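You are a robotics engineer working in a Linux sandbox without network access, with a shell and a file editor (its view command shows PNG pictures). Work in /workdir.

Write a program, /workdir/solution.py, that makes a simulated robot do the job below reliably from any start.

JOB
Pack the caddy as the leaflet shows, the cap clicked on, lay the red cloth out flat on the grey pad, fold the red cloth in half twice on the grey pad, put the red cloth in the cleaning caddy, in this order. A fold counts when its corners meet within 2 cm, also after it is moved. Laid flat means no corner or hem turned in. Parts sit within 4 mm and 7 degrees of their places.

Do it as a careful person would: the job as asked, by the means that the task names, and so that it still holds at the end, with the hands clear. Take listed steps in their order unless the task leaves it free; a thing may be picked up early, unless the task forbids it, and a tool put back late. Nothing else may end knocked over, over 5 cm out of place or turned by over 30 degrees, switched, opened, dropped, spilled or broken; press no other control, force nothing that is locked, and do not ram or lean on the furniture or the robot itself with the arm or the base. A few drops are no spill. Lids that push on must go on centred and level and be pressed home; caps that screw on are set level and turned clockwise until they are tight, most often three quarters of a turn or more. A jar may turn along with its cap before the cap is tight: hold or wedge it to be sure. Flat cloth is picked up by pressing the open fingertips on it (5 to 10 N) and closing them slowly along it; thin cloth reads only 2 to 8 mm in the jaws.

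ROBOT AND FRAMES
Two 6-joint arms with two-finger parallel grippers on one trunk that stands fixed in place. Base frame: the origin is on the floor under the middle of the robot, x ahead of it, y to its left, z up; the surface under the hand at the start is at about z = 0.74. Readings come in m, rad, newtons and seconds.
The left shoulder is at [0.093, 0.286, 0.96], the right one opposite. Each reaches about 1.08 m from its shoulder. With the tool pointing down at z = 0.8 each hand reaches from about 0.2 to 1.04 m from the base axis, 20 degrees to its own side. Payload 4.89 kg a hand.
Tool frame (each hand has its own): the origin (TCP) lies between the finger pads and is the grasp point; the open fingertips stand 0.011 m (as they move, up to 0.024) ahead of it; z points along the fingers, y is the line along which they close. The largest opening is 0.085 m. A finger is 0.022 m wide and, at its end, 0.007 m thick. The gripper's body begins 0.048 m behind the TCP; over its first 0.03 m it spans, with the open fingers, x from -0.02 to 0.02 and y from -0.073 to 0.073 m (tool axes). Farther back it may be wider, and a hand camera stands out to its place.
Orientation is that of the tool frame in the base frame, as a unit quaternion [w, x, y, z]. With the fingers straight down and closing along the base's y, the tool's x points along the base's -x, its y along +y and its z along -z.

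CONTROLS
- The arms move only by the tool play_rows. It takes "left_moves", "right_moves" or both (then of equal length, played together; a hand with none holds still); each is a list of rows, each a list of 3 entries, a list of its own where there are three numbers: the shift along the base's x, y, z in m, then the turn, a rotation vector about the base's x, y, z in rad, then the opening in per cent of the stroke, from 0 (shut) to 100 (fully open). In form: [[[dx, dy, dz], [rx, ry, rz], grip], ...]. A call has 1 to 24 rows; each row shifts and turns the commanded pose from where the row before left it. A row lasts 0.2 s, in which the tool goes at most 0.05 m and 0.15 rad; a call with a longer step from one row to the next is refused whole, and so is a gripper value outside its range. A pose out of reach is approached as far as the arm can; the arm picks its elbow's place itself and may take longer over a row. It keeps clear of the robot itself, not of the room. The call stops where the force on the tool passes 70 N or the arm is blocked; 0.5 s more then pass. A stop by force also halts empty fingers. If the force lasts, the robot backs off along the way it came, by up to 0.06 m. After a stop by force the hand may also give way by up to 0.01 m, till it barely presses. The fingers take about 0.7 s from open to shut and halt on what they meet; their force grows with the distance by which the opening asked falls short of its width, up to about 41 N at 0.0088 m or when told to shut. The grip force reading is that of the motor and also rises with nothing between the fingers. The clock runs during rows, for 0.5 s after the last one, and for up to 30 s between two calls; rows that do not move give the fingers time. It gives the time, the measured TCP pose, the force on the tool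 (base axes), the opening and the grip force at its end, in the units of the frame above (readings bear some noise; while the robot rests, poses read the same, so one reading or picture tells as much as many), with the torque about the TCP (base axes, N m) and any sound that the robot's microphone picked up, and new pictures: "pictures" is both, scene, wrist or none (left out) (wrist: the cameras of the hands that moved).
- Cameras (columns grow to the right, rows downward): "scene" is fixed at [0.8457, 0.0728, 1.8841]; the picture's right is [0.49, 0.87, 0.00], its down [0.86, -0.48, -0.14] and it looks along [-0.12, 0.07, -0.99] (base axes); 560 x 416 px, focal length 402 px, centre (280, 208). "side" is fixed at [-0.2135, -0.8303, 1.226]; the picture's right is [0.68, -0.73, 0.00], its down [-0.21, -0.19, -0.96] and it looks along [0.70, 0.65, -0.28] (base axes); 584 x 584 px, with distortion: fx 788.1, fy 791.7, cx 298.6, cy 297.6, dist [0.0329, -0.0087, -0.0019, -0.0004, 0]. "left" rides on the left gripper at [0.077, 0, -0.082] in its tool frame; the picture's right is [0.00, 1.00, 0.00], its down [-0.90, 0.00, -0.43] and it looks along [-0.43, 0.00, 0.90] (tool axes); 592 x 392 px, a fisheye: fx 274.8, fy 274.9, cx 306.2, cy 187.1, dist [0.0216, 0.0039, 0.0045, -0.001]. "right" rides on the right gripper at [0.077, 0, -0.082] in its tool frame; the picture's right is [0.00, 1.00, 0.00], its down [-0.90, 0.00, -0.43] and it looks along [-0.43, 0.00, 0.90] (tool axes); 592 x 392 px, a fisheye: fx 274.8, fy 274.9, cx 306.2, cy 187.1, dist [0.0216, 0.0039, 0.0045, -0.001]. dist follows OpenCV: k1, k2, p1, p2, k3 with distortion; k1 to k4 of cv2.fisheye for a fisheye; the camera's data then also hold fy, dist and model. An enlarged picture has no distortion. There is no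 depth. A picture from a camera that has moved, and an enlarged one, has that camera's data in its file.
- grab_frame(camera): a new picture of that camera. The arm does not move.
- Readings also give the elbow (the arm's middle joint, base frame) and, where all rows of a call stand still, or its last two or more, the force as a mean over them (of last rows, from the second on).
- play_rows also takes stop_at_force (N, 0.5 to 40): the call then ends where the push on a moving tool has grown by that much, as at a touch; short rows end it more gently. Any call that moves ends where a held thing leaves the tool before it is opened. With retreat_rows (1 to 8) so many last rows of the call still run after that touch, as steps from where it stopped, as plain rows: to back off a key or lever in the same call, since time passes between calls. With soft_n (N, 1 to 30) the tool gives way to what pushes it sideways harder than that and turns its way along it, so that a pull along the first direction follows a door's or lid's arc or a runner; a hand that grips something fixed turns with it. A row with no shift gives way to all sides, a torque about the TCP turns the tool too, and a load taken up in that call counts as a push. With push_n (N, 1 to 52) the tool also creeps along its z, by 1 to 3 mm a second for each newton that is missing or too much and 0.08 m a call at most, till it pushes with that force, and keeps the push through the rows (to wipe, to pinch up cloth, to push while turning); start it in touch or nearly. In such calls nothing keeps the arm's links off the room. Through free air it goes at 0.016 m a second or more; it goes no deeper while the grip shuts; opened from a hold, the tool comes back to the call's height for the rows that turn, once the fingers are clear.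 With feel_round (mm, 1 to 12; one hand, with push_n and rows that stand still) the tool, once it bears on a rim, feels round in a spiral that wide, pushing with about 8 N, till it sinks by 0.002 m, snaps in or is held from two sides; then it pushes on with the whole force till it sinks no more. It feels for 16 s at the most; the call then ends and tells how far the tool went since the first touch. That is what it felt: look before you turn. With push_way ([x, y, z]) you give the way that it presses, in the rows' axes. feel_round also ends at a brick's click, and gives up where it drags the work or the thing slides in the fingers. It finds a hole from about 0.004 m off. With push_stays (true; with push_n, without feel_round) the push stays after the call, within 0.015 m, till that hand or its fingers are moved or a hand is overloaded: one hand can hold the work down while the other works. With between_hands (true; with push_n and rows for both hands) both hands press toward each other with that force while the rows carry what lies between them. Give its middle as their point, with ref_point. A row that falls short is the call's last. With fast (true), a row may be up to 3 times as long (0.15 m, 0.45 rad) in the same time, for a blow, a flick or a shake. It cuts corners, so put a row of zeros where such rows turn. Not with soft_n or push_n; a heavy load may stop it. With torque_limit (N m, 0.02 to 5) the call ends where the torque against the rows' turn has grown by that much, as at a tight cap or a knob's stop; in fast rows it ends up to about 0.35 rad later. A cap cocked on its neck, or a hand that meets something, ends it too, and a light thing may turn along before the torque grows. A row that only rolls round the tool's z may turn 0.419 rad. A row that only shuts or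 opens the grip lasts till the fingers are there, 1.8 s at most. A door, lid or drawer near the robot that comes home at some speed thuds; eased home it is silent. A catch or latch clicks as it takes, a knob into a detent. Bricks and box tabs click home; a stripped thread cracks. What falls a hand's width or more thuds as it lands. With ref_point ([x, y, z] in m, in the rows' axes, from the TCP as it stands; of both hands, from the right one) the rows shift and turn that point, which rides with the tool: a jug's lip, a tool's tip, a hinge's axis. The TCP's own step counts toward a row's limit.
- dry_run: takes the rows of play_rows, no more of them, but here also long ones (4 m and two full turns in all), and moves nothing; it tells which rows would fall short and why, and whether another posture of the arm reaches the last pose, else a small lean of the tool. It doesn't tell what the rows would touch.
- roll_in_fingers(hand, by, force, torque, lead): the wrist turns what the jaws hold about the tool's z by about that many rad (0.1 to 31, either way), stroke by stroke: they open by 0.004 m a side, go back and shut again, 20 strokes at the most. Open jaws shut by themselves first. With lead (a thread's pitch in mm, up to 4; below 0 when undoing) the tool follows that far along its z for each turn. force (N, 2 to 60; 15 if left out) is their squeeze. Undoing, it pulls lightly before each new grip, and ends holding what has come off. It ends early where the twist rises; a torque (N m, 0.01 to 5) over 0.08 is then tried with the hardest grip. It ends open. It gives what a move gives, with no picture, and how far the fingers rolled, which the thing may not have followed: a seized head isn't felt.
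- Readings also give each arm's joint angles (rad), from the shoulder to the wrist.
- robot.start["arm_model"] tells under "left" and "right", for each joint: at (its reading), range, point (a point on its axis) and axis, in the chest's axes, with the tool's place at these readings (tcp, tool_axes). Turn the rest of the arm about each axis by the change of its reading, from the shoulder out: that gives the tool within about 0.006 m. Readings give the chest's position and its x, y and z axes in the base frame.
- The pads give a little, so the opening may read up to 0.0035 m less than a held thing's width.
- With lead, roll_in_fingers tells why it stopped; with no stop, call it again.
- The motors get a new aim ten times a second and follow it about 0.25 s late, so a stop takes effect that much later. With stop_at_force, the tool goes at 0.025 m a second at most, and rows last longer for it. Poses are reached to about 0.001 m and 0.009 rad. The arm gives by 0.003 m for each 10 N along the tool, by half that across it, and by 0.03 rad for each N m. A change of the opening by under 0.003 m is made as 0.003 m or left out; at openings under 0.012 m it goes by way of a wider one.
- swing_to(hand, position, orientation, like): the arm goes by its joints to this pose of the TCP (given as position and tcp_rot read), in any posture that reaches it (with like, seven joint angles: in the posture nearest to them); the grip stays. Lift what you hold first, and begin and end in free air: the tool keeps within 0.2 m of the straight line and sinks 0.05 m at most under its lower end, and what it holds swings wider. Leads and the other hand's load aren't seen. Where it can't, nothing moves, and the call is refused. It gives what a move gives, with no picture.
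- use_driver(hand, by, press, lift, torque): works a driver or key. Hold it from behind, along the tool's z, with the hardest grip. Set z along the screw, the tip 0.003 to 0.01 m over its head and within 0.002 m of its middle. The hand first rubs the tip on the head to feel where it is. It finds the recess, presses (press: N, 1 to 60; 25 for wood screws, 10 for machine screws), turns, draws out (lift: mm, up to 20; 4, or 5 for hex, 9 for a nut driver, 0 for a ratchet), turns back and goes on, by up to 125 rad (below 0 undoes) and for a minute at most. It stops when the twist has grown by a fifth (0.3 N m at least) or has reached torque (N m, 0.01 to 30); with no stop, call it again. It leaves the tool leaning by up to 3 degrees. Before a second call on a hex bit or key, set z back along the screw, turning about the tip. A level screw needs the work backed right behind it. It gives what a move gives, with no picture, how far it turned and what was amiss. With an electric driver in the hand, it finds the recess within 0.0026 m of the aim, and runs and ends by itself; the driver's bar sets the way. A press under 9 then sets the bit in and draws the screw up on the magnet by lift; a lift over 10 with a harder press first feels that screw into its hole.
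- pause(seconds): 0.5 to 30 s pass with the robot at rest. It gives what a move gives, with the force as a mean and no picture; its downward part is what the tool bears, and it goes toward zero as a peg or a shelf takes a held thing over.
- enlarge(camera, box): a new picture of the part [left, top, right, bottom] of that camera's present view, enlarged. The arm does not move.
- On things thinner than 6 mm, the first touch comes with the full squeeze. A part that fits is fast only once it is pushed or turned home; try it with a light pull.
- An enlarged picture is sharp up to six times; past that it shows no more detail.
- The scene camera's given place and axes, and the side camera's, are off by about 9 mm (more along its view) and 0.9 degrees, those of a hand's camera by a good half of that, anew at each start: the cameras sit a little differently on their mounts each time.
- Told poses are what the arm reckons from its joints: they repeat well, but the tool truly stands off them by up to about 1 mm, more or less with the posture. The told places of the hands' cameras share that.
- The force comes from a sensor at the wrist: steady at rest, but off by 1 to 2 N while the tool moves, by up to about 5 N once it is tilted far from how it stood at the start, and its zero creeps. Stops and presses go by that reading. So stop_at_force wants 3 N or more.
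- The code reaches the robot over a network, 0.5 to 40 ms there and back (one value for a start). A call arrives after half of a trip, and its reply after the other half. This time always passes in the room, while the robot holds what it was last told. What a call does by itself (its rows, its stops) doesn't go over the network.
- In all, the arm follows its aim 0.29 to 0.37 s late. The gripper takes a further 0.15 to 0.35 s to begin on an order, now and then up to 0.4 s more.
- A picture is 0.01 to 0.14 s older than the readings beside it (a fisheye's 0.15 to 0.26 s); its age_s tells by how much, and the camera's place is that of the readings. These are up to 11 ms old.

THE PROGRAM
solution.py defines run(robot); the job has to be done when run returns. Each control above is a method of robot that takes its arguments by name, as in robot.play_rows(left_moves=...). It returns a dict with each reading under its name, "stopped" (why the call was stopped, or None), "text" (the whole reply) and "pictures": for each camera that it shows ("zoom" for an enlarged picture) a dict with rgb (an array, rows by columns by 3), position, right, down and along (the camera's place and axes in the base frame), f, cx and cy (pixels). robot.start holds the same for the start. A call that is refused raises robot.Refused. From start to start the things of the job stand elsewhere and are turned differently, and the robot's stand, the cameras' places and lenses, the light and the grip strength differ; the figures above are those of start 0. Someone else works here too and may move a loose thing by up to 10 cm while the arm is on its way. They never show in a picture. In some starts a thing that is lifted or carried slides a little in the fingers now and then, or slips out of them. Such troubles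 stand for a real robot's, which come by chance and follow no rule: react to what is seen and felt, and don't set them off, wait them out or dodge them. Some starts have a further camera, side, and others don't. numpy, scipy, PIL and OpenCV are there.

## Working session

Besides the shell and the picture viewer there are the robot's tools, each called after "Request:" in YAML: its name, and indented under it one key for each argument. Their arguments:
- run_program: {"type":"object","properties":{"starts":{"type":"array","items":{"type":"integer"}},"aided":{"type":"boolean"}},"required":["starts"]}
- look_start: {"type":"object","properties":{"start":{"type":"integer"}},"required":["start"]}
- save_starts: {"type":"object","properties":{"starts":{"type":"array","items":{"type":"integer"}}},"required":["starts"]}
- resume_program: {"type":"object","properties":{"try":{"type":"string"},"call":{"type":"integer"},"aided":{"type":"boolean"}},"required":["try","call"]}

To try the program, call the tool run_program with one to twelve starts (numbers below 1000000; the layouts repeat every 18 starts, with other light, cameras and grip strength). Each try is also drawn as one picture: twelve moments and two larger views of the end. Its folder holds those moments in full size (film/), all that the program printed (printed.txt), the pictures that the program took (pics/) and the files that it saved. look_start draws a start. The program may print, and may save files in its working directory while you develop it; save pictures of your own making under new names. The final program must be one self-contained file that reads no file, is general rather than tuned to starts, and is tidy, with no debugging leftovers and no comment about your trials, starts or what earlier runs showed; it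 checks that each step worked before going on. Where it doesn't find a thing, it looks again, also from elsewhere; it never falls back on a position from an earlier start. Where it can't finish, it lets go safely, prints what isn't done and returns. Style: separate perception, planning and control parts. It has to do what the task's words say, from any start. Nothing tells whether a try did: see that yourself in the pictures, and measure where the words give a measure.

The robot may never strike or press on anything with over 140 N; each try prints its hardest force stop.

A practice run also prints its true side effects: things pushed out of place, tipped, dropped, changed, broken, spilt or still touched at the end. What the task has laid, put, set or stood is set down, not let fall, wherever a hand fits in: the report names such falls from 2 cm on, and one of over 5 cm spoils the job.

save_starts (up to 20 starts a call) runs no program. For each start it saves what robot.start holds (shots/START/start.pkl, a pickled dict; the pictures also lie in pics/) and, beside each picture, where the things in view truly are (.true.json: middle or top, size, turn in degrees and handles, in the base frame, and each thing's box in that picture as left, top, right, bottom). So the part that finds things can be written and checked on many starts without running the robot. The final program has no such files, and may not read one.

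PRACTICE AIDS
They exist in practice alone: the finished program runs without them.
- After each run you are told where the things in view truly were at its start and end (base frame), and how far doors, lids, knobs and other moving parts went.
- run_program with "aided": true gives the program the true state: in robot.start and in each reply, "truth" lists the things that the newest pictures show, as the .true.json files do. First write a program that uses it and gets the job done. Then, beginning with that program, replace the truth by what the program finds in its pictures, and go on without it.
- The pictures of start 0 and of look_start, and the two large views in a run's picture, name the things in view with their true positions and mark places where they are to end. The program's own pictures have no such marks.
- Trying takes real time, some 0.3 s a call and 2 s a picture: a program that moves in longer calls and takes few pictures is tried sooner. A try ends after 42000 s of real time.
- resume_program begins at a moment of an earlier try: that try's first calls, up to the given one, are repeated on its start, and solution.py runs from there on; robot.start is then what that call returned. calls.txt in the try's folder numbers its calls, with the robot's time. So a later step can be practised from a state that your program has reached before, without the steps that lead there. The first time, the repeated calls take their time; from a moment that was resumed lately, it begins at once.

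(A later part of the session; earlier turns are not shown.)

```bash
cd /workdir/dev; grep -hv '#D$' src/75_pack.py src/50_kin.py
```

```text
# ======================================================================================
# Control: packing the caddy
# ======================================================================================

CAP_DEPTH = 0.026


class Packer:
    """Takes each part to its seat."""

    def __init__(self, rig, room, survey):
        self.rig, self.room, self.survey = rig, room, survey
        self.sighted, self.misses = None, 0

    def pack(self, part):
        """Moves the part till it is seen to sit in its place."""
        room, planner = self.room, PartPlanner(part, self.rig.arms, self.room)
        troubled, near = False, room.pad.p
        for _ in self.rig.attempts(30):
            try:
                if troubled:
                    self.free_hands()
                    room.loose.pop(part, None)
                    troubled = False
                if self.advance(part, planner, near):
                    room.packed.add(part)
                    del room.loose[part]
                    return
            except Trouble as trouble:
                print("Trying again, as %s." % trouble)
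                troubled = True
                near = next((self.rig.pose(hand).p for hand in HANDS if not self.rig.parked(hand)), near)
        raise Hopeless("the %s does not get into its place" % part.name)

    def advance(self, part, planner, near):
        """Takes the part one move nearer to its seat; tells whether it sat there already.

        A part that no hand can take, or that has been missed several times running, is raked out first.
        """
        room = self.room
        if part not in room.loose:
            self.survey.find(part, near)
        if self.in_seat(part) and self.finish(part):
            return True
        if part is CAP and not self.survey.cap_known:
            self.survey.check_cap()
        self.misses += 1
        transfer = planner.first_transfer(room.loose[part]) if self.misses % 5 else None
        if transfer is None:
            self.rake(part, planner.raking(room.loose[part]))
        elif self.pick(part, transfer):
            self.misses = 0
            self.deliver(part, transfer)
        return False

    def in_seat(self, part, proud=0.025):
        """Whether the part stands in its place, at most this much too high."""
        pose, seat = self.room.loose[part], self.room.seat(part)
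        return (np.linalg.norm((pose.p - seat.p)[:2]) < 0.007 and pose.p[2] - seat.p[2] < proud
                and part.offset(pose, seat)[1] < 0.14)

    def finish(self, part):
        """Presses the cap on, or a part home that stands proud; tells whether it then sits well."""
        if part is CAP or not self.in_seat(part, 0.004):
            self.press(part, (20.0, 35.0, 50.0) if part is CAP else (8.0,))
            self.room.loose.pop(part)
            self.survey.check_seat(part)
            if part not in self.room.loose:
                raise Trouble("the %s has left its place" % part.name)
        return self.in_seat(part, 0.005)

    def rake(self, part, stroke):
        """Sets the shut fingertips on the part and draws it along."""
        if stroke is None:
            self.survey.distrust(part)
            raise Trouble("no hand can take the %s where it seems to be" % part.name)
        rig, (hand, tool, way) = self.rig, stroke
        rig.park(other_hand(hand))
        rig.travel(hand, tool.raised(0.06), 0.0)
        if (rig.move({hand: tool.raised(0.025)}, step=0.01, stop_at_force=4.0)
                or rig.move({hand: tool.raised(-0.004)}, step=0.002, stop_at_force=4.0)):
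            rig.grip({hand: 0.0}, rows=6, push_n=5.0, push_way=[0, 0, -1])
        rig.move({hand: rig.pose(hand).shifted(RAKE * way)}, step=0.004, stop_at_force=12.0)
        rig.move({hand: rig.arms[hand].drawn_in(rig.pose(hand).raised(0.06))})
        del self.room.loose[part]

    def pick(self, part, transfer):
        """Takes the part up, unless it turns out to be elsewhere."""
        rig, hand, grasp, source = self.rig, transfer.hand, transfer.grasp, transfer.source
        rig.park(other_hand(hand))
        for high in (True, False):
            ready = backed_off(source @ grasp.tool, STAND_OFF)
            if high:
                lowest = placed_balls(ready, STROKE)[:, 2].min()
                ready = rig.arms[hand].drawn_in(ready.raised(max(self.room.table + 0.16 - lowest, 0.03)))
            rig.travel(hand, ready, grasp.opening)
            source = part.nearest_twin(self.survey.check_loose(hand, part), source)
            shift, twist = part.offset(source, transfer.source)
            if shift > 0.012 or twist > 0.2:
                return False
        tool = source @ grasp.tool
        rig.move({hand: backed_off(tool, STAND_OFF - 0.01)})
        if rig.move({hand: tool}, step=0.005, stop_at_force=8.0):
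            raise Trouble("the fingers met something on their way to the %s" % part.name)
        del self.room.loose[part]
        rig.grip({hand: grasp.closing})
        held = rig.pose(hand).inverse() @ source
        rig.loads[hand] = (part, grasp.tool.inverse().shifted((held.p - grasp.tool.inverse().p) * [1, 0, 1]))
        self.check_grip(hand, grasp)
        self.sighted = self.survey.in_hand(hand) if part is BRUSH else None
        rig.move({hand: rig.pose(hand).raised(0.045)}, step=0.015)
        self.check_grip(hand, grasp)
        return True

    def holding(self, hand):
        return self.rig.squeeze(hand) > 3.0 and self.rig.gap(hand) > self.rig.asked[hand] + 0.0008

    def check_grip(self, hand, grasp):
        if not self.holding(hand) or self.rig.gap(hand) > grasp.width + 0.003:
            part, self.rig.loads[hand] = self.rig.loads[hand][0], None
            raise Trouble("the fingers do not hold the %s" % part.name)

    def follow_pivot(self, hand):
        """Notes how a long part has swung in the fingers since it was last sighted there."""
        sighted = self.sighted and self.survey.in_hand(hand)
        if sighted:
            part, held = self.rig.loads[hand]
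            self.rig.loads[hand], self.sighted = (part, sighted @ self.sighted.inverse() @ held), sighted

    def carrying(self, hand, pose):
        """The tool's pose that puts the held part at this pose."""
        return pose @ self.rig.loads[hand][1].inverse()

    def deliver(self, part, transfer):
        """Puts the held part where the transfer ends."""
        if np.linalg.norm(transfer.target.p - self.room.seat(part).p) > 0.03:
            self.set_down(transfer.hand, transfer.target, transfer.grasp.opening)
        else:
            self.insert(transfer.hand, part, transfer)
            self.release(transfer.hand, transfer.grasp.width + 0.014)
            self.survey.check_seat(part)

    def set_down(self, hand, target, opening):
        rig = self.rig
        tool = self.carrying(hand, target)
        rig.travel(hand, tool.raised(SLIDE + 0.015))
        if not rig.move({hand: tool.raised(0.005)}, step=0.004, stop_at_force=4.0):
            rig.move({hand: tool.raised(-0.006)}, step=0.0015, stop_at_force=3.0)
        part = rig.loads[hand][0]
        self.room.loose[part], self.survey.views[part] = target, []
        self.release(hand, opening)

    def release(self, hand, opening):
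        rig = self.rig
        rig.grip({hand: opening})
        rig.loads[hand] = None
        rig.move({hand: rig.arms[hand].drawn_in(backed_off(rig.pose(hand), STAND_OFF))}, step=0.02)

    def insert(self, hand, part, transfer):
        rig, room = self.rig, self.room
        depth = CAP_DEPTH if part is CAP else Caddy.SOCKET_DEPTH

        def seated():
            return self.carrying(hand, part.nearest_twin(room.seat(part), transfer.target))

        for _ in range(2):
            for _ in range(3):
                rig.travel(hand, seated().raised(depth + SLIDE + 0.005))
                self.check_grip(hand, transfer.grasp)
                if self.survey.check_caddy(hand, room.seat(part).raised(depth).p) < 0.01:
                    break
            self.follow_pivot(hand)
            if self.lower(hand, seated(), depth, 0.004 if part is CAP else 0.018):
                return
            rig.move({hand: rig.pose(hand).raised(SLIDE)}, step=0.01)
        raise Trouble("the %s does not go into its place" % part.name)

    def lower(self, hand, seated, depth, least):
        """Lowers the held part by touch, as it may have slid down; tells if it went in by least or more."""
        rig = self.rig

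        def height():
            return rig.pose(hand).p[2] - seated.p[2]

        rig.move({hand: seated.raised(depth + SLIDE)}, step=0.01)
        touched = (rig.move({hand: seated.raised(depth + 0.005)}, step=0.004, stop_at_force=4.0)
                   or rig.move({hand: seated.raised(depth - 0.008)}, step=0.0015, stop_at_force=4.0))
        rim = max(height(), depth)
        if touched and not rig.heard("snap"):
            rig.grip({hand: rig.asked[hand]}, rows=2, push_n=9.0, feel_round=3.0, push_way=[0, 0, -1])
        if rig.heard("snap"):
            return True
        if height() > rim - 0.0015:
            return False
        rig.move({hand: rig.pose(hand).raised(0.006 - height())}, step=0.004, stop_at_force=12.0)
        if rig.heard("snap"):
            return True
        rig.move({hand: rig.pose(hand).raised(-0.004 - height())}, step=0.0015, stop_at_force=8.0)
        return not touched or rig.heard("snap") or height() < rim - least

    def press(self, part, forces):
        """Presses a part home with the shut fingertips, harder and harder until it clicks."""
        rig, room = self.rig, self.room

        def on_top():
            top = room.seat(part).raised(part.size[2] / 2 + finger_reach(0.0)).p
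            return Pose(top, tool_axes(rig.arms["right"].outward(top)))

        rig.park("left")
        rig.travel("right", on_top().raised(0.06), 0.0)
        self.survey.check_caddy("right", room.seat(part).p)
        rig.move({"right": on_top().raised(0.035)}, step=0.02)
        if not rig.move({"right": on_top().raised(0.008)}, step=0.004, stop_at_force=4.0):
            rig.move({"right": on_top().raised(-0.005)}, step=0.002, stop_at_force=4.0)
        for force in forces:
            rig.grip({"right": 0.0}, rows=6, push_n=force)
            if rig.heard("snap", "click"):
                break
        rig.move({"right": on_top().raised(0.06)}, step=0.02)

    def free_hands(self):
        """Sets a held part down on the pad, and backs the hands away from where they worked."""
        rig = self.rig
        for hand in HANDS:
            if rig.loads[hand] and self.holding(hand):
                part, held = rig.loads[hand]
                grasp = Grasp(held.inverse(), rig.gap(hand) + 0.005, 0.0, 0.019)
                place = PartPlanner(part, rig.arms, self.room).resting_place(hand, grasp)
                self.set_down(hand, place, grasp.opening)
            elif not rig.parked(hand):
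                self.release(hand, min(rig.gap(hand) + 0.015, STROKE))
# ======================================================================================
# Planning: what the arms reach and what they would touch
# ======================================================================================

def finger_reach(gap):
    """How far the fingertips stand ahead of the TCP at this opening."""
    return 0.024 - 0.013 * (min(gap, STROKE) / STROKE) ** 2.4


@functools.lru_cache(maxsize=64)
def hand_balls(gap):
    """Balls (x, y, z, radius) that fill the gripper and its camera, in tool axes."""
    tip, side = finger_reach(gap), gap / 2
    balls = [(0.0, 0.0, z, 0.041) for z in (-0.095, -0.13, -0.17, -0.21, -0.25)]
    balls += [(0.084, 0.0, -0.095, 0.024), (0.055, 0.0, -0.11, 0.014), (-0.04, 0.0, -0.085, 0.02),
              (0.0, 0.0, -0.068, 0.022)]
    for y in (1, -1):
        for x in (0.006, -0.006):
            balls += [(x, y * (side + 0.004), tip - back, 0.005) for back in (0.005, 0.014)]
        balls += [(0.0, y * (side + 0.007), tip - 0.03, 0.012),
                  (0.0, y * (side + 0.014), tip - 0.05, 0.017),
                  (0.0, y * (0.034 + side * 0.5), -0.055, 0.02),
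                  (0.0, y * 0.048, -0.08, 0.022)]
    return np.array(balls)


def placed_balls(tool, gap):
    balls = hand_balls(round(gap, 3))
    return np.column_stack([tool.apply(balls[:, :3]), balls[:, 3]])


def ball_gap(a, b):
    """The least free distance between two sets of balls."""
    if not len(a) or not len(b):
        return 1.0
    return float((cdist(a[:, :3], b[:, :3]) - a[:, 3:] - b[:, 3]).min())


class ArmModel:
    """Closed-form posture of one arm for a tool pose, with the elbow up."""

    def __init__(self, model, chest):
        point, axis = np.array(model["point"]), np.array(model["axis"])
        across = unit(axis[1])
        in_plane = np.eye(3) - np.outer(across, across)
        self.base = chest + point[0]
        self.offset = (point[5] - point[0]) @ across
        self.upper = np.linalg.norm(in_plane @ (point[3] - point[1]))
        self.fore = np.linalg.norm(in_plane @ (point[4] - point[3]))
        self.link = abs((point[6] - point[5]) @ unit(axis[5]))
        self.hand = abs((np.array(model["tcp"]) - point[5]) @ unit(axis[6]))
        self.pitch_limit, self.roll_limit = model["range"][4][1], model["range"][6][1]

    def wrist(self, pose):
        """The wrist's place, its link's direction, the axis across the arm, the forearm's end."""
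        ax, ay, az = pose.R[:, 2]
        wrist = pose.p - self.hand * pose.R[:, 2] - self.base
        radius = max(math.hypot(wrist[0], wrist[1]), abs(self.offset) + 1e-3)
        swing = bearing(wrist) - math.asin(self.offset / radius)
        cx, cy = -math.sin(swing), math.cos(swing)
        link = np.array([-az * cy, az * cx, ax * cy - ay * cx])
        across = np.array([cx, cy, 0.0])
        return wrist, link, across, wrist - self.link * unit(link) - self.offset * across

    def posture(self, pose):
        """Spare length of the arm (m), roll of the wrist, its bend off the singular pose."""
        _, link, _, joint = self.wrist(pose)
        roll = math.atan2(link @ pose.R[:, 1], -link @ pose.R[:, 0])
        return self.upper + self.fore - np.linalg.norm(joint), roll, np.linalg.norm(link)

    def roll(self, pose):
        return self.posture(pose)[1]

    def pitch(self, pose):
        """The reading of the joint at the forearm's end."""
        _, link, across, joint = self.wrist(pose)
        out, span = np.cross(across, UP), np.linalg.norm(joint)
        droop = math.acos(min((span ** 2 + self.fore ** 2 - self.upper ** 2) / (2 * span * self.fore), 1.0))
        return math.pi / 2 + math.atan2(link[2], link @ out) - math.atan2(joint[2], joint @ out) + droop

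    def reaches(self, pose, spare=0.012):
        left, roll, bend = self.posture(pose)
        return (spare < left < 0.56 - spare and abs(roll) < self.roll_limit - 8 * spare and bend > 0.31 + 5 * spare
                and (left < 0.1 or self.pitch(pose) < self.pitch_limit - 2 * spare))

    def balls(self, pose, gap):
        """Balls that fill the hand, the wrist and the arm."""
        wrist, link, across, joint = self.wrist(pose)
        link = unit(link)
        span = min(np.linalg.norm(joint), self.upper + self.fore - 1e-6)
        along = (span ** 2 + self.upper ** 2 - self.fore ** 2) / (2 * span)
        elbow = unit(joint) * along + np.cross(unit(joint), across) * math.sqrt(
            max(self.upper ** 2 - along ** 2, 0.0))
        inward = self.offset * across
        bend = wrist - self.link * link
        links = ((wrist, bend - 0.02 * link, 0.042, 4), (bend, joint - 0.15 * inward, 0.042, 5),
                 (joint, elbow, 0.045, 9), (elbow, elbow + inward * 1.1, 0.062, 4),
                 (elbow + inward, inward, 0.06, 7))
        parts = [np.column_stack([np.linspace(a, b, n) + self.base, np.full(n, r)])
                 for a, b, r, n in links]
        return np.vstack([placed_balls(pose, gap)] + parts)

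    def rolled(self, point, along, roll):
        """The pose at this point, with the fingers along this direction and the wrist at this roll."""
        link = unit(self.wrist(Pose(point, np.column_stack([along] * 3)))[1])
        x = -math.cos(roll) * link - math.sin(roll) * np.cross(along, link)
        return Pose(point, np.column_stack([x, np.cross(along, x), along]))

    def drawn_in(self, pose, least=0.0):
        """The pose, shifted toward the arm's base by that much or as far as it takes to reach it."""
        spare, roll, _ = self.posture(pose)
        if spare > 0.006 and not least:
            return pose
        inward = unit(at_height(self.base - pose.p, 0.0))
        for shift in np.arange(least, 0.5, 0.01):
            near = self.rolled(pose.p + shift * inward, pose.R[:, 2], roll)
            if self.posture(near)[0] > 0.006:
                break
        return near

    def outward(self, point):
        """The heading in which the hand points when the arm stretches to this point."""
        away = np.asarray(point)[:2] - self.base[:2]
        return bearing(away) - 0.5 * math.asin(self.offset / np.linalg.norm(away))
```

Request:
run_program:
  starts: [108,109,110,111,112,113,114,115,116,117,118,119]
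  aided: false

```text
start 108: the program ran to its end; ended at 700 s after 362 calls; force stops 0; side effects: none; picture: runs/051_start108/film.png
truly, at the start (base frame, m): mister bottle middle [0.941, 0.324, 0.803], turned 94.0 degrees; felt eraser middle [1.09, 0.382, 0.782], turned -89.0 degrees; dusting brush middle [0.65, 0.346, 0.748], turned 19.0 degrees; mister cap middle [0.953, 0.391, 0.756], turned -151.0 degrees; red cloth middle [0.791, 0.266, 0.763], its own corners [[0.757, 0.362, 0.745], [0.829, 0.303, 0.746], [0.745, 0.141, 0.745], [0.738, 0.3, 0.745]], 21% lying open; grey pad top [0.78, 0.015, 0.744], turned -90.0 degrees; cleaning caddy top [0.739, -0.295, 0.746], turned -90.0 degrees; cleaning caddy middle [0.77, -0.295, 0.761], turned -90.0 degrees
truly, at the end (base frame, m): mister bottle middle [0.874, -0.227, 0.811], turned 114.0 degrees; felt eraser middle [0.875, -0.297, 0.79], turned 90.0 degrees; dusting brush middle [0.875, -0.366, 0.816], turned 90.0 degrees; mister cap middle [0.874, -0.227, 0.864], turned -127.0 degrees; red cloth middle [0.745, -0.284, 0.75], its own corners [[0.811, -0.361, 0.749], [0.805, -0.358, 0.753], [0.806, -0.361, 0.756], [0.806, -0.36, 0.747]], 27% lying open; grey pad top [0.78, 0.015, 0.744], turned -90.0 degrees; cleaning caddy top [0.739, -0.295, 0.746], turned -90.0 degrees
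The job is done.

start 109: the program ran to its end; ended at 630 s after 352 calls; force stops 0; side effects: none; picture: runs/051_start109/film.png
truly, at the start (base frame, m): mister bottle middle [0.873, 0.126, 0.803], turned -28.0 degrees; felt eraser middle [0.895, 0.226, 0.782], turned 117.0 degrees; dusting brush middle [0.643, 0.143, 0.748], turned -9.0 degrees; mister cap middle [1.01, 0.216, 0.756], turned -95.0 degrees; red cloth middle [0.766, 0.156, 0.76], its own corners [[0.742, 0.245, 0.741], [0.815, 0.197, 0.743], [0.712, 0.036, 0.746], [0.723, 0.21, 0.745]], 25% lying open; grey pad top [0.78, -0.135, 0.744], turned -90.0 degrees; cleaning caddy top [0.739, -0.445, 0.746], turned -90.0 degrees; cleaning caddy middle [0.77, -0.445, 0.761], turned -90.0 degrees
truly, at the end (base frame, m): mister bottle middle [0.876, -0.377, 0.811], turned 18.0 degrees; felt eraser middle [0.874, -0.448, 0.79], turned 90.0 degrees; dusting brush middle [0.876, -0.518, 0.816], turned 90.0 degrees; mister cap middle [0.876, -0.377, 0.864], turned 131.0 degrees; red cloth middle [0.742, -0.448, 0.75], its own corners [[0.674, -0.519, 0.747], [0.682, -0.523, 0.754], [0.68, -0.526, 0.748], [0.677, -0.519, 0.749]], 26% lying open; grey pad top [0.78, -0.135, 0.744], turned -90.0 degrees; cleaning caddy top [0.739, -0.445, 0.746], turned -90.0 degrees
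The job is done.

start 110: the program ran to its end; ended at 268 s after 183 calls; force stops 0; side effects: cd cap on the floor; picture: runs/051_start110/film.png
truly, at the start (base frame, m): mister bottle middle [0.909, 0.217, 0.803], turned 104.0 degrees; felt eraser middle [0.918, 0.321, 0.782], turned 35.0 degrees; dusting brush middle [0.65, 0.216, 0.748], turned 7.0 degrees; mister cap middle [0.862, 0.388, 0.756], turned -33.0 degrees; red cloth middle [0.778, 0.311, 0.758], its own corners [[0.756, 0.39, 0.741], [0.832, 0.36, 0.742], [0.735, 0.175, 0.741], [0.736, 0.346, 0.753]], 23% lying open; grey pad top [0.78, -0.035, 0.744], turned -90.0 degrees; cleaning caddy top [0.739, -0.345, 0.746], turned -90.0 degrees; cleaning caddy middle [0.77, -0.345, 0.761], turned -90.0 degrees
truly, at the end (base frame, m): mister bottle middle [0.874, -0.276, 0.811], turned 64.0 degrees; felt eraser middle [0.918, 0.321, 0.782], turned 35.0 degrees; dusting brush middle [0.65, 0.216, 0.748], turned 7.0 degrees; mister cap middle [0.781, 0.502, 0.014], turned -179.0 degrees; red cloth middle [0.778, 0.311, 0.758], its own corners [[0.756, 0.39, 0.741], [0.832, 0.36, 0.742], [0.735, 0.175, 0.741], [0.736, 0.346, 0.753]], 23% lying open; grey pad top [0.78, -0.035, 0.744], turned -90.0 degrees; cleaning caddy top [0.738, -0.345, 0.746], turned -90.0 degrees
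Trying again, as stopped in row 6 (left hand): the held thing left the tool; the commanded pose is now the measured one.
Giving up, as the mister cap is not to be seen.
Not done: pack the mister cap, pack the felt eraser, pack the dusting brush, lay the cloth flat, fold it once, fold it again, put it in the caddy.

start 111: the program ran to its end; ended at 323 s after 206 calls; force stops 0; side effects: none; picture: runs/051_start111/film.png
truly, at the start (base frame, m): mister bottle middle [0.936, 0.342, 0.803], turned -80.0 degrees; felt eraser middle [0.865, 0.233, 0.782], turned -20.0 degrees; dusting brush middle [0.635, 0.234, 0.748], turned 0.0 degrees; mister cap middle [0.938, 0.273, 0.756], turned 91.0 degrees; red cloth middle [0.752, 0.245, 0.761], its own corners [[0.73, 0.343, 0.741], [0.803, 0.286, 0.745], [0.703, 0.123, 0.745], [0.709, 0.281, 0.741]], 24% lying open; grey pad top [0.78, -0.035, 0.744], turned -90.0 degrees; cleaning caddy top [0.739, -0.345, 0.746], turned -90.0 degrees; cleaning caddy middle [0.77, -0.345, 0.761], turned -90.0 degrees
truly, at the end (base frame, m): mister bottle middle [0.875, -0.277, 0.811], turned 179.0 degrees; felt eraser middle [0.864, 0.233, 0.782], turned -20.0 degrees; dusting brush middle [0.635, 0.234, 0.748], turned 0.0 degrees; mister cap middle [0.931, 0.244, 0.756], turned -130.0 degrees; red cloth middle [0.752, 0.245, 0.761], its own corners [[0.73, 0.343, 0.741], [0.803, 0.286, 0.745], [0.703, 0.123, 0.745], [0.709, 0.281, 0.741]], 24% lying open; grey pad top [0.78, -0.035, 0.744], turned -90.0 degrees; cleaning caddy top [0.739, -0.345, 0.746], turned -90.0 degrees
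Trying again, as stopped in row 8 (left hand): the held thing left the tool; the commanded pose is now the measured one.
Giving up, as the mister cap is not to be seen.
Not done: pack the mister cap, pack the felt eraser, pack the dusting brush, lay the cloth flat, fold it once, fold it again, put it in the caddy.

start 112: the program ran to its end; ended at 1097 s after 530 calls; force stops 0; side effects: none; picture: runs/051_start112/film.png
truly, at the start (base frame, m): mister bottle middle [0.999, 0.258, 0.803], turned 115.0 degrees; felt eraser middle [0.88, 0.371, 0.782], turned 124.0 degrees; dusting brush middle [0.647, 0.316, 0.748], turned 2.0 degrees; mister cap middle [0.874, 0.462, 0.756], turned 97.0 degrees; red cloth middle [0.792, 0.27, 0.763], its own corners [[0.771, 0.365, 0.745], [0.838, 0.308, 0.743], [0.728, 0.152, 0.745], [0.765, 0.315, 0.785]], 16% lying open; grey pad top [0.78, 0.015, 0.744], turned -90.0 degrees; cleaning caddy top [0.739, -0.295, 0.746], turned -90.0 degrees; cleaning caddy middle [0.77, -0.295, 0.761], turned -90.0 degrees
truly, at the end (base frame, m): mister bottle middle [0.875, -0.229, 0.811], turned 112.0 degrees; felt eraser middle [0.875, -0.3, 0.79], turned -91.0 degrees; dusting brush middle [0.873, -0.37, 0.816], turned 89.0 degrees; mister cap middle [0.875, -0.229, 0.864], turned 99.0 degrees; red cloth middle [0.736, -0.299, 0.75], its own corners [[0.795, -0.372, 0.762], [0.794, -0.373, 0.751], [0.804, -0.37, 0.752], [0.801, -0.373, 0.751]], 26% lying open; grey pad top [0.78, 0.015, 0.744], turned -90.0 degrees; cleaning caddy top [0.738, -0.296, 0.746], turned -91.0 degrees
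Trying again, as the mister cap is not where it was seen.
The job is done.

start 113: the program ran to its end; ended at 607 s after 343 calls; force stops 0; side effects: none; picture: runs/051_start113/film.png
truly, at the start (base frame, m): mister bottle middle [0.967, 0.272, 0.803], turned -65.0 degrees; felt eraser middle [0.939, 0.184, 0.782], turned 85.0 degrees; dusting brush middle [0.707, 0.253, 0.748], turned -3.0 degrees; mister cap middle [0.895, 0.136, 0.756], turned 79.0 degrees; red cloth middle [0.798, 0.196, 0.758], its own corners [[0.782, 0.296, 0.741], [0.85, 0.235, 0.748], [0.751, 0.074, 0.745], [0.76, 0.241, 0.743]], 24% lying open; grey pad top [0.83, -0.085, 0.744], turned -90.0 degrees; cleaning caddy top [0.789, -0.395, 0.746], turned -90.0 degrees; cleaning caddy middle [0.82, -0.395, 0.761], turned -90.0 degrees
truly, at the end (base frame, m): mister bottle middle [0.926, -0.326, 0.811], turned -170.0 degrees; felt eraser middle [0.925, -0.397, 0.79], turned -90.0 degrees; dusting brush middle [0.925, -0.466, 0.816], turned 90.0 degrees; mister cap middle [0.926, -0.326, 0.864], turned 131.0 degrees; red cloth middle [0.793, -0.394, 0.75], its own corners [[0.726, -0.466, 0.748], [0.73, -0.468, 0.755], [0.73, -0.473, 0.751], [0.727, -0.466, 0.75]], 26% lying open; grey pad top [0.83, -0.085, 0.744], turned -90.0 degrees; cleaning caddy top [0.789, -0.395, 0.746], turned -90.0 degrees
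The job is done.

start 114: the program ran to its end; ended at 1444 s after 716 calls; force stops 0; side effects: none; picture: runs/051_start114/film.png
truly, at the start (base frame, m): mister bottle middle [0.945, 0.193, 0.803], turned -67.0 degrees; felt eraser middle [0.959, 0.279, 0.782], turned -77.0 degrees; dusting brush middle [0.708, 0.223, 0.748], turned 1.0 degrees; mister cap middle [0.919, 0.388, 0.756], turned 164.0 degrees; red cloth middle [0.85, 0.258, 0.76], its own corners [[0.792, 0.339, 0.741], [0.877, 0.307, 0.749], [0.859, 0.12, 0.741], [0.786, 0.29, 0.745]], 26% lying open; grey pad top [0.83, -0.085, 0.744], turned -90.0 degrees; cleaning caddy top [0.789, -0.395, 0.746], turned -90.0 degrees
truly, at the end (base frame, m): mister bottle middle [0.925, -0.331, 0.811], turned 98.0 degrees; felt eraser middle [0.924, -0.402, 0.79], turned 90.0 degrees; dusting brush middle [0.925, -0.47, 0.816], turned 90.0 degrees; mister cap middle [0.925, -0.331, 0.864], turned 127.0 degrees; red cloth middle [0.787, -0.4, 0.751], its own corners [[0.718, -0.469, 0.747], [0.725, -0.474, 0.749], [0.724, -0.474, 0.751], [0.724, -0.474, 0.747]], 26% lying open; grey pad top [0.83, -0.085, 0.744], turned -90.0 degrees; cleaning caddy top [0.788, -0.397, 0.746], turned -90.0 degrees
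Trying again, as stopped in row 4 (right hand): the held thing left the tool; the commanded pose is now the measured one.
Trying again, as stopped in row 8 (right hand): the held thing left the tool; the commanded pose is now the measured one.
Trying again, as stopped in row 12 (right hand): the held thing left the tool; the commanded pose is now the measured one.
Trying again, as stopped in row 4 (right hand): the held thing left the tool; the commanded pose is now the measured one.
Trying again, as the mister bottle does not go into its place.
Trying again, as stopped in row 4 (right hand): the held thing left the tool; the commanded pose is now the measured one.
Starting afresh with the cloth, as the fold is not neat: its sides measure [294, 147, 308, 152] mm.
The job is done.

start 115: the program ran to its end; ended at 1315 s after 636 calls; force stops 0; side effects: none; picture: runs/051_start115/film.png
truly, at the start (base frame, m): mister bottle middle [0.86, 0.266, 0.803], turned 30.0 degrees; felt eraser middle [0.989, 0.389, 0.782], turned -93.0 degrees; dusting brush middle [0.661, 0.312, 0.748], turned 9.0 degrees; mister cap middle [0.877, 0.404, 0.756], turned 154.0 degrees; red cloth middle [0.764, 0.298, 0.761], its own corners [[0.737, 0.383, 0.741], [0.808, 0.341, 0.748], [0.71, 0.19, 0.746], [0.729, 0.348, 0.743]], 23% lying open; grey pad top [0.78, 0.015, 0.744], turned -90.0 degrees; cleaning caddy top [0.739, -0.295, 0.746], turned -90.0 degrees; cleaning caddy middle [0.77, -0.295, 0.761], turned -90.0 degrees
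truly, at the end (base frame, m): mister bottle middle [0.875, -0.226, 0.811], turned -143.0 degrees; felt eraser middle [0.876, -0.298, 0.79], turned 90.0 degrees; dusting brush middle [0.875, -0.367, 0.816], turned 90.0 degrees; mister cap middle [0.875, -0.226, 0.864], turned -179.0 degrees; red cloth middle [0.74, -0.298, 0.75], its own corners [[0.811, -0.369, 0.753], [0.805, -0.371, 0.748], [0.805, -0.369, 0.747], [0.799, -0.372, 0.752]], 26% lying open; grey pad top [0.78, 0.015, 0.744], turned -90.0 degrees; cleaning caddy top [0.738, -0.295, 0.746], turned -90.0 degrees
Trying again, as stopped in row 16 (left hand): the held thing left the tool; the commanded pose is now the measured one.
Trying again, as the dusting brush does not go into its place.
Trying again, as the dusting brush does not go into its place.
Trying again, as the dusting brush does not go into its place.
Trying again, as stopped in row 12 (left hand): the held thing left the tool; the commanded pose is now the measured one.
The job is done.

start 116: the program ran to its end; ended at 670 s after 360 calls; force stops 0; side effects: none; picture: runs/051_start116/film.png
truly, at the start (base frame, m): mister bottle middle [0.982, 0.238, 0.803], turned -127.0 degrees; felt eraser middle [0.891, 0.192, 0.782], turned -32.0 degrees; dusting brush middle [0.643, 0.287, 0.748], turned 11.0 degrees; mister cap middle [0.912, 0.309, 0.756], turned -84.0 degrees; red cloth middle [0.76, 0.238, 0.76], its own corners [[0.737, 0.321, 0.741], [0.808, 0.281, 0.748], [0.702, 0.123, 0.745], [0.725, 0.29, 0.743]], 25% lying open; grey pad top [0.78, -0.035, 0.744], turned -90.0 degrees; cleaning caddy top [0.739, -0.345, 0.746], turned -90.0 degrees; cleaning caddy middle [0.77, -0.345, 0.761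], turned -90.0 degrees
truly, at the end (base frame, m): mister bottle middle [0.875, -0.277, 0.811], turned 100.0 degrees; felt eraser middle [0.875, -0.348, 0.79], turned 90.0 degrees; dusting brush middle [0.874, -0.418, 0.816], turned 90.0 degrees; mister cap middle [0.875, -0.277, 0.864], turned -65.0 degrees; red cloth middle [0.739, -0.347, 0.753], its own corners [[0.681, -0.421, 0.747], [0.677, -0.422, 0.758], [0.688, -0.422, 0.75], [0.683, -0.421, 0.749]], 24% lying open; grey pad top [0.78, -0.035, 0.744], turned -90.0 degrees; cleaning caddy top [0.739, -0.345, 0.746], turned -90.0 degrees
The job is done.

start 117: the program ran to its end; ended at 635 s after 337 calls; force stops 0; side effects: none; picture: runs/051_start117/film.png
truly, at the start (base frame, m): mister bottle middle [0.864, 0.343, 0.803], turned -60.0 degrees; felt eraser middle [0.842, 0.197, 0.782], turned 113.0 degrees; dusting brush middle [0.662, 0.276, 0.748], turned -7.0 degrees; mister cap middle [1.002, 0.327, 0.756], turned -127.0 degrees; red cloth middle [0.768, 0.305, 0.764], its own corners [[0.742, 0.409, 0.749], [0.796, 0.337, 0.746], [0.712, 0.2, 0.741], [0.725, 0.36, 0.756]], 24% lying open; grey pad top [0.78, -0.035, 0.744], turned -90.0 degrees; cleaning caddy top [0.739, -0.345, 0.746], turned -90.0 degrees; cleaning caddy middle [0.77, -0.345, 0.761], turned -90.0 degrees
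truly, at the end (base frame, m): mister bottle middle [0.876, -0.276, 0.811], turned -126.0 degrees; felt eraser middle [0.876, -0.348, 0.79], turned 90.0 degrees; dusting brush middle [0.875, -0.417, 0.816], turned 90.0 degrees; mister cap middle [0.876, -0.276, 0.864], turned -117.0 degrees; red cloth middle [0.739, -0.351, 0.75], its own corners [[0.668, -0.422, 0.75], [0.676, -0.424, 0.747], [0.671, -0.418, 0.755], [0.672, -0.422, 0.751]], 26% lying open; grey pad top [0.78, -0.035, 0.744], turned -90.0 degrees; cleaning caddy top [0.739, -0.345, 0.746], turned -90.0 degrees
The job is done.

start 118: the program ran to its end; ended at 623 s after 338 calls; force stops 0; side effects: none; picture: runs/051_start118/film.png
truly, at the start (base frame, m): mister bottle middle [0.904, 0.381, 0.803], turned -39.0 degrees; felt eraser middle [1.005, 0.337, 0.782], turned 83.0 degrees; dusting brush middle [0.634, 0.266, 0.748], turned 2.0 degrees; mister cap middle [0.741, 0.447, 0.756], turned -2.0 degrees; red cloth middle [0.806, 0.258, 0.763], its own corners [[0.811, 0.343, 0.742], [0.863, 0.288, 0.743], [0.719, 0.168, 0.745], [0.787, 0.323, 0.743]], 24% lying open; grey pad top [0.78, 0.015, 0.744], turned -90.0 degrees; cleaning caddy top [0.739, -0.295, 0.746], turned -90.0 degrees; cleaning caddy middle [0.77, -0.295, 0.761], turned -90.0 degrees
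truly, at the end (base frame, m): mister bottle middle [0.875, -0.227, 0.811], turned -9.0 degrees; felt eraser middle [0.874, -0.298, 0.79], turned -90.0 degrees; dusting brush middle [0.875, -0.367, 0.816], turned 90.0 degrees; mister cap middle [0.875, -0.227, 0.864], turned 62.0 degrees; red cloth middle [0.739, -0.301, 0.75], its own corners [[0.806, -0.374, 0.748], [0.8, -0.371, 0.759], [0.811, -0.369, 0.747], [0.809, -0.371, 0.748]], 25% lying open; grey pad top [0.78, 0.015, 0.744], turned -90.0 degrees; cleaning caddy top [0.738, -0.295, 0.746], turned -90.0 degrees
The job is done.

start 119: the program ran to its end; ended at 707 s after 395 calls; force stops 0; side effects: none; picture: runs/051_start119/film.png
truly, at the start (base frame, m): mister bottle middle [0.923, 0.381, 0.803], turned -102.0 degrees; felt eraser middle [0.848, 0.353, 0.782], turned -20.0 degrees; dusting brush middle [0.648, 0.343, 0.748], turned 10.0 degrees; mister cap middle [0.951, 0.454, 0.756], turned 2.0 degrees; red cloth middle [0.761, 0.42, 0.761], its own corners [[0.736, 0.497, 0.741], [0.81, 0.466, 0.748], [0.704, 0.312, 0.741], [0.726, 0.472, 0.756]], 24% lying open; grey pad top [0.78, 0.065, 0.744], turned -90.0 degrees; cleaning caddy top [0.739, -0.245, 0.746], turned -90.0 degrees
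truly, at the end (base frame, m): mister bottle middle [0.874, -0.177, 0.811], turned -150.0 degrees; felt eraser middle [0.874, -0.247, 0.79], turned -90.0 degrees; dusting brush middle [0.875, -0.318, 0.816], turned 90.0 degrees; mister cap middle [0.874, -0.177, 0.864], turned 131.0 degrees; red cloth middle [0.742, -0.251, 0.752], its own corners [[0.81, -0.32, 0.75], [0.802, -0.323, 0.752], [0.81, -0.324, 0.749], [0.804, -0.324, 0.75]], 25% lying open; grey pad top [0.78, 0.065, 0.744], turned -90.0 degrees; cleaning caddy top [0.739, -0.245, 0.746], turned -90.0 degrees
Trying again, as the fingers do not hold the mister cap.
The job is done.
```

```bash
cd /workdir/runs; cp ../solution.py ../v/solution_051.py; ls 051_start110 051_start111; ls 051_start111/pics | wc -l; head -c 1500 051_start110/calls.txt; echo; sed -n '60,125p' 051_start110/calls.txt | cut -c1-260
```

```text
051_start110:
calls.txt
film
film.png
pics
printed.txt
solution.py

051_start111:
calls.txt
film
film.png
pics
printed.txt
solution.py
130
1 2.4 s play_rows
2 3.4 s pause
3 3.4 s grab_frame
4 6.9 s play_rows
5 8.0 s pause
6 8.0 s grab_frame
7 11.3 s play_rows
8 12.4 s pause
9 12.4 s grab_frame
10 15.7 s play_rows
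11 16.8 s pause
12 16.8 s grab_frame
13 19.6 s play_rows
14 20.6 s pause
15 20.6 s grab_frame
16 24.0 s play_rows
17 25.0 s pause
18 25.0 s grab_frame
19 29.8 s play_rows
20 33.0 s play_rows
21 34.0 s pause
22 34.1 s grab_frame
23 37.6 s play_rows
24 38.7 s pause
25 38.7 s grab_frame
26 42.0 s play_rows
27 43.1 s pause
28 43.1 s grab_frame
29 46.5 s play_rows
30 47.5 s pause
31 47.5 s grab_frame
32 50.3 s play_rows
33 51.3 s pause
34 51.3 s grab_frame
35 56.2 s play_rows
36 58.4 s play_rows
37 60.4 s play_rows
38 61.3 s play_rows
39 65.2 s play_rows
40 66.2 s pause
41 66.3 s enlarge
42 70.0 s play_rows
43 72.2 s play_rows
44 74.4 s play_rows
45 75.3 s play_rows
46 78.8 s play_rows
47 79.9 s pause
48 79.9 s grab_frame
49 80.2 s enlarge
50 80.3 s enlarge
51 80.6 s enlarge
52 87.8 s play_rows
53 88.9 s pause
54 88.9 s enlarge
55 90.2 s play_rows
56 91.3 s pause
57 91.3 s enlarge
58 92.3 s play_rows
59 95.4 s play_rows
60 97.6 s play_rows
61 99.1 s play_rows
62 103.1 s play_rows
63 104.2 s pause
64 104.2 s enlarge
65 105.2 s play_rows
66 108.2 s play_rows
67 110.8 s play_rows
68 112.5 s play_rows
69 114.2 s play_rows
70 115.5 s play_rows
71 117.0 s play_rows
72 119.0 s play_rows
73 120.0 s pause
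74 120.0 s enlarge
75 120.1 s enlarge
76 123.3 s play_rows
77 124.3 s pause
78 124.4 s grab_frame
79 124.8 s enla
60 97.6 s play_rows
61 99.1 s play_rows
62 103.1 s play_rows
63 104.2 s pause
64 104.2 s enlarge
65 105.2 s play_rows
66 108.2 s play_rows
67 110.8 s play_rows
68 112.5 s play_rows
69 114.2 s play_rows
70 115.5 s play_rows
71 117.0 s play_rows
72 119.0 s play_rows
73 120.0 s pause
74 120.0 s enlarge
75 120.1 s enlarge
76 123.3 s play_rows
77 124.3 s pause
78 124.4 s grab_frame
79 124.8 s enlarge
80 124.9 s enlarge
81 125.1 s enlarge
82 128.8 s play_rows
83 129.8 s pause
84 129.8 s enlarge
85 136.0 s play_rows
86 137.0 s pause
87 137.1 s enlarge
88 138.4 s play_rows
89 139.5 s pause
90 139.5 s enlarge
91 140.5 s play_rows
92 143.6 s play_rows
93 145.6 s play_rows
94 147.1 s play_rows
95 149.1 s play_rows
96 150.4 s play_rows
97 151.9 s play_rows
98 155.8 s play_rows
99 156.9 s pause
100 156.9 s grab_frame
101 157.3 s enlarge
102 157.4 s enlarge
103 157.6 s enlarge
104 161.1 s play_rows
105 162.2 s pause
106 162.2 s enlarge
107 162.3 s enlarge
108 165.5 s play_rows
109 166.5 s pause
110 166.6 s enlarge
111 170.5 s play_rows
112 171.5 s pause
113 171.6 s enlarge
114 175.4 s play_rows
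115 178.1 s play_rows
116 179.1 s pause
117 179.2 s enlarge
118 180.4 s play_rows
119 181.4 s pause
120 181.5 s enlarge
121 184.0 s play_rows
122 185.1 s pause
123 185.1 s enlarge
124 187.6 s play_rows
125 188.6 s pause
```

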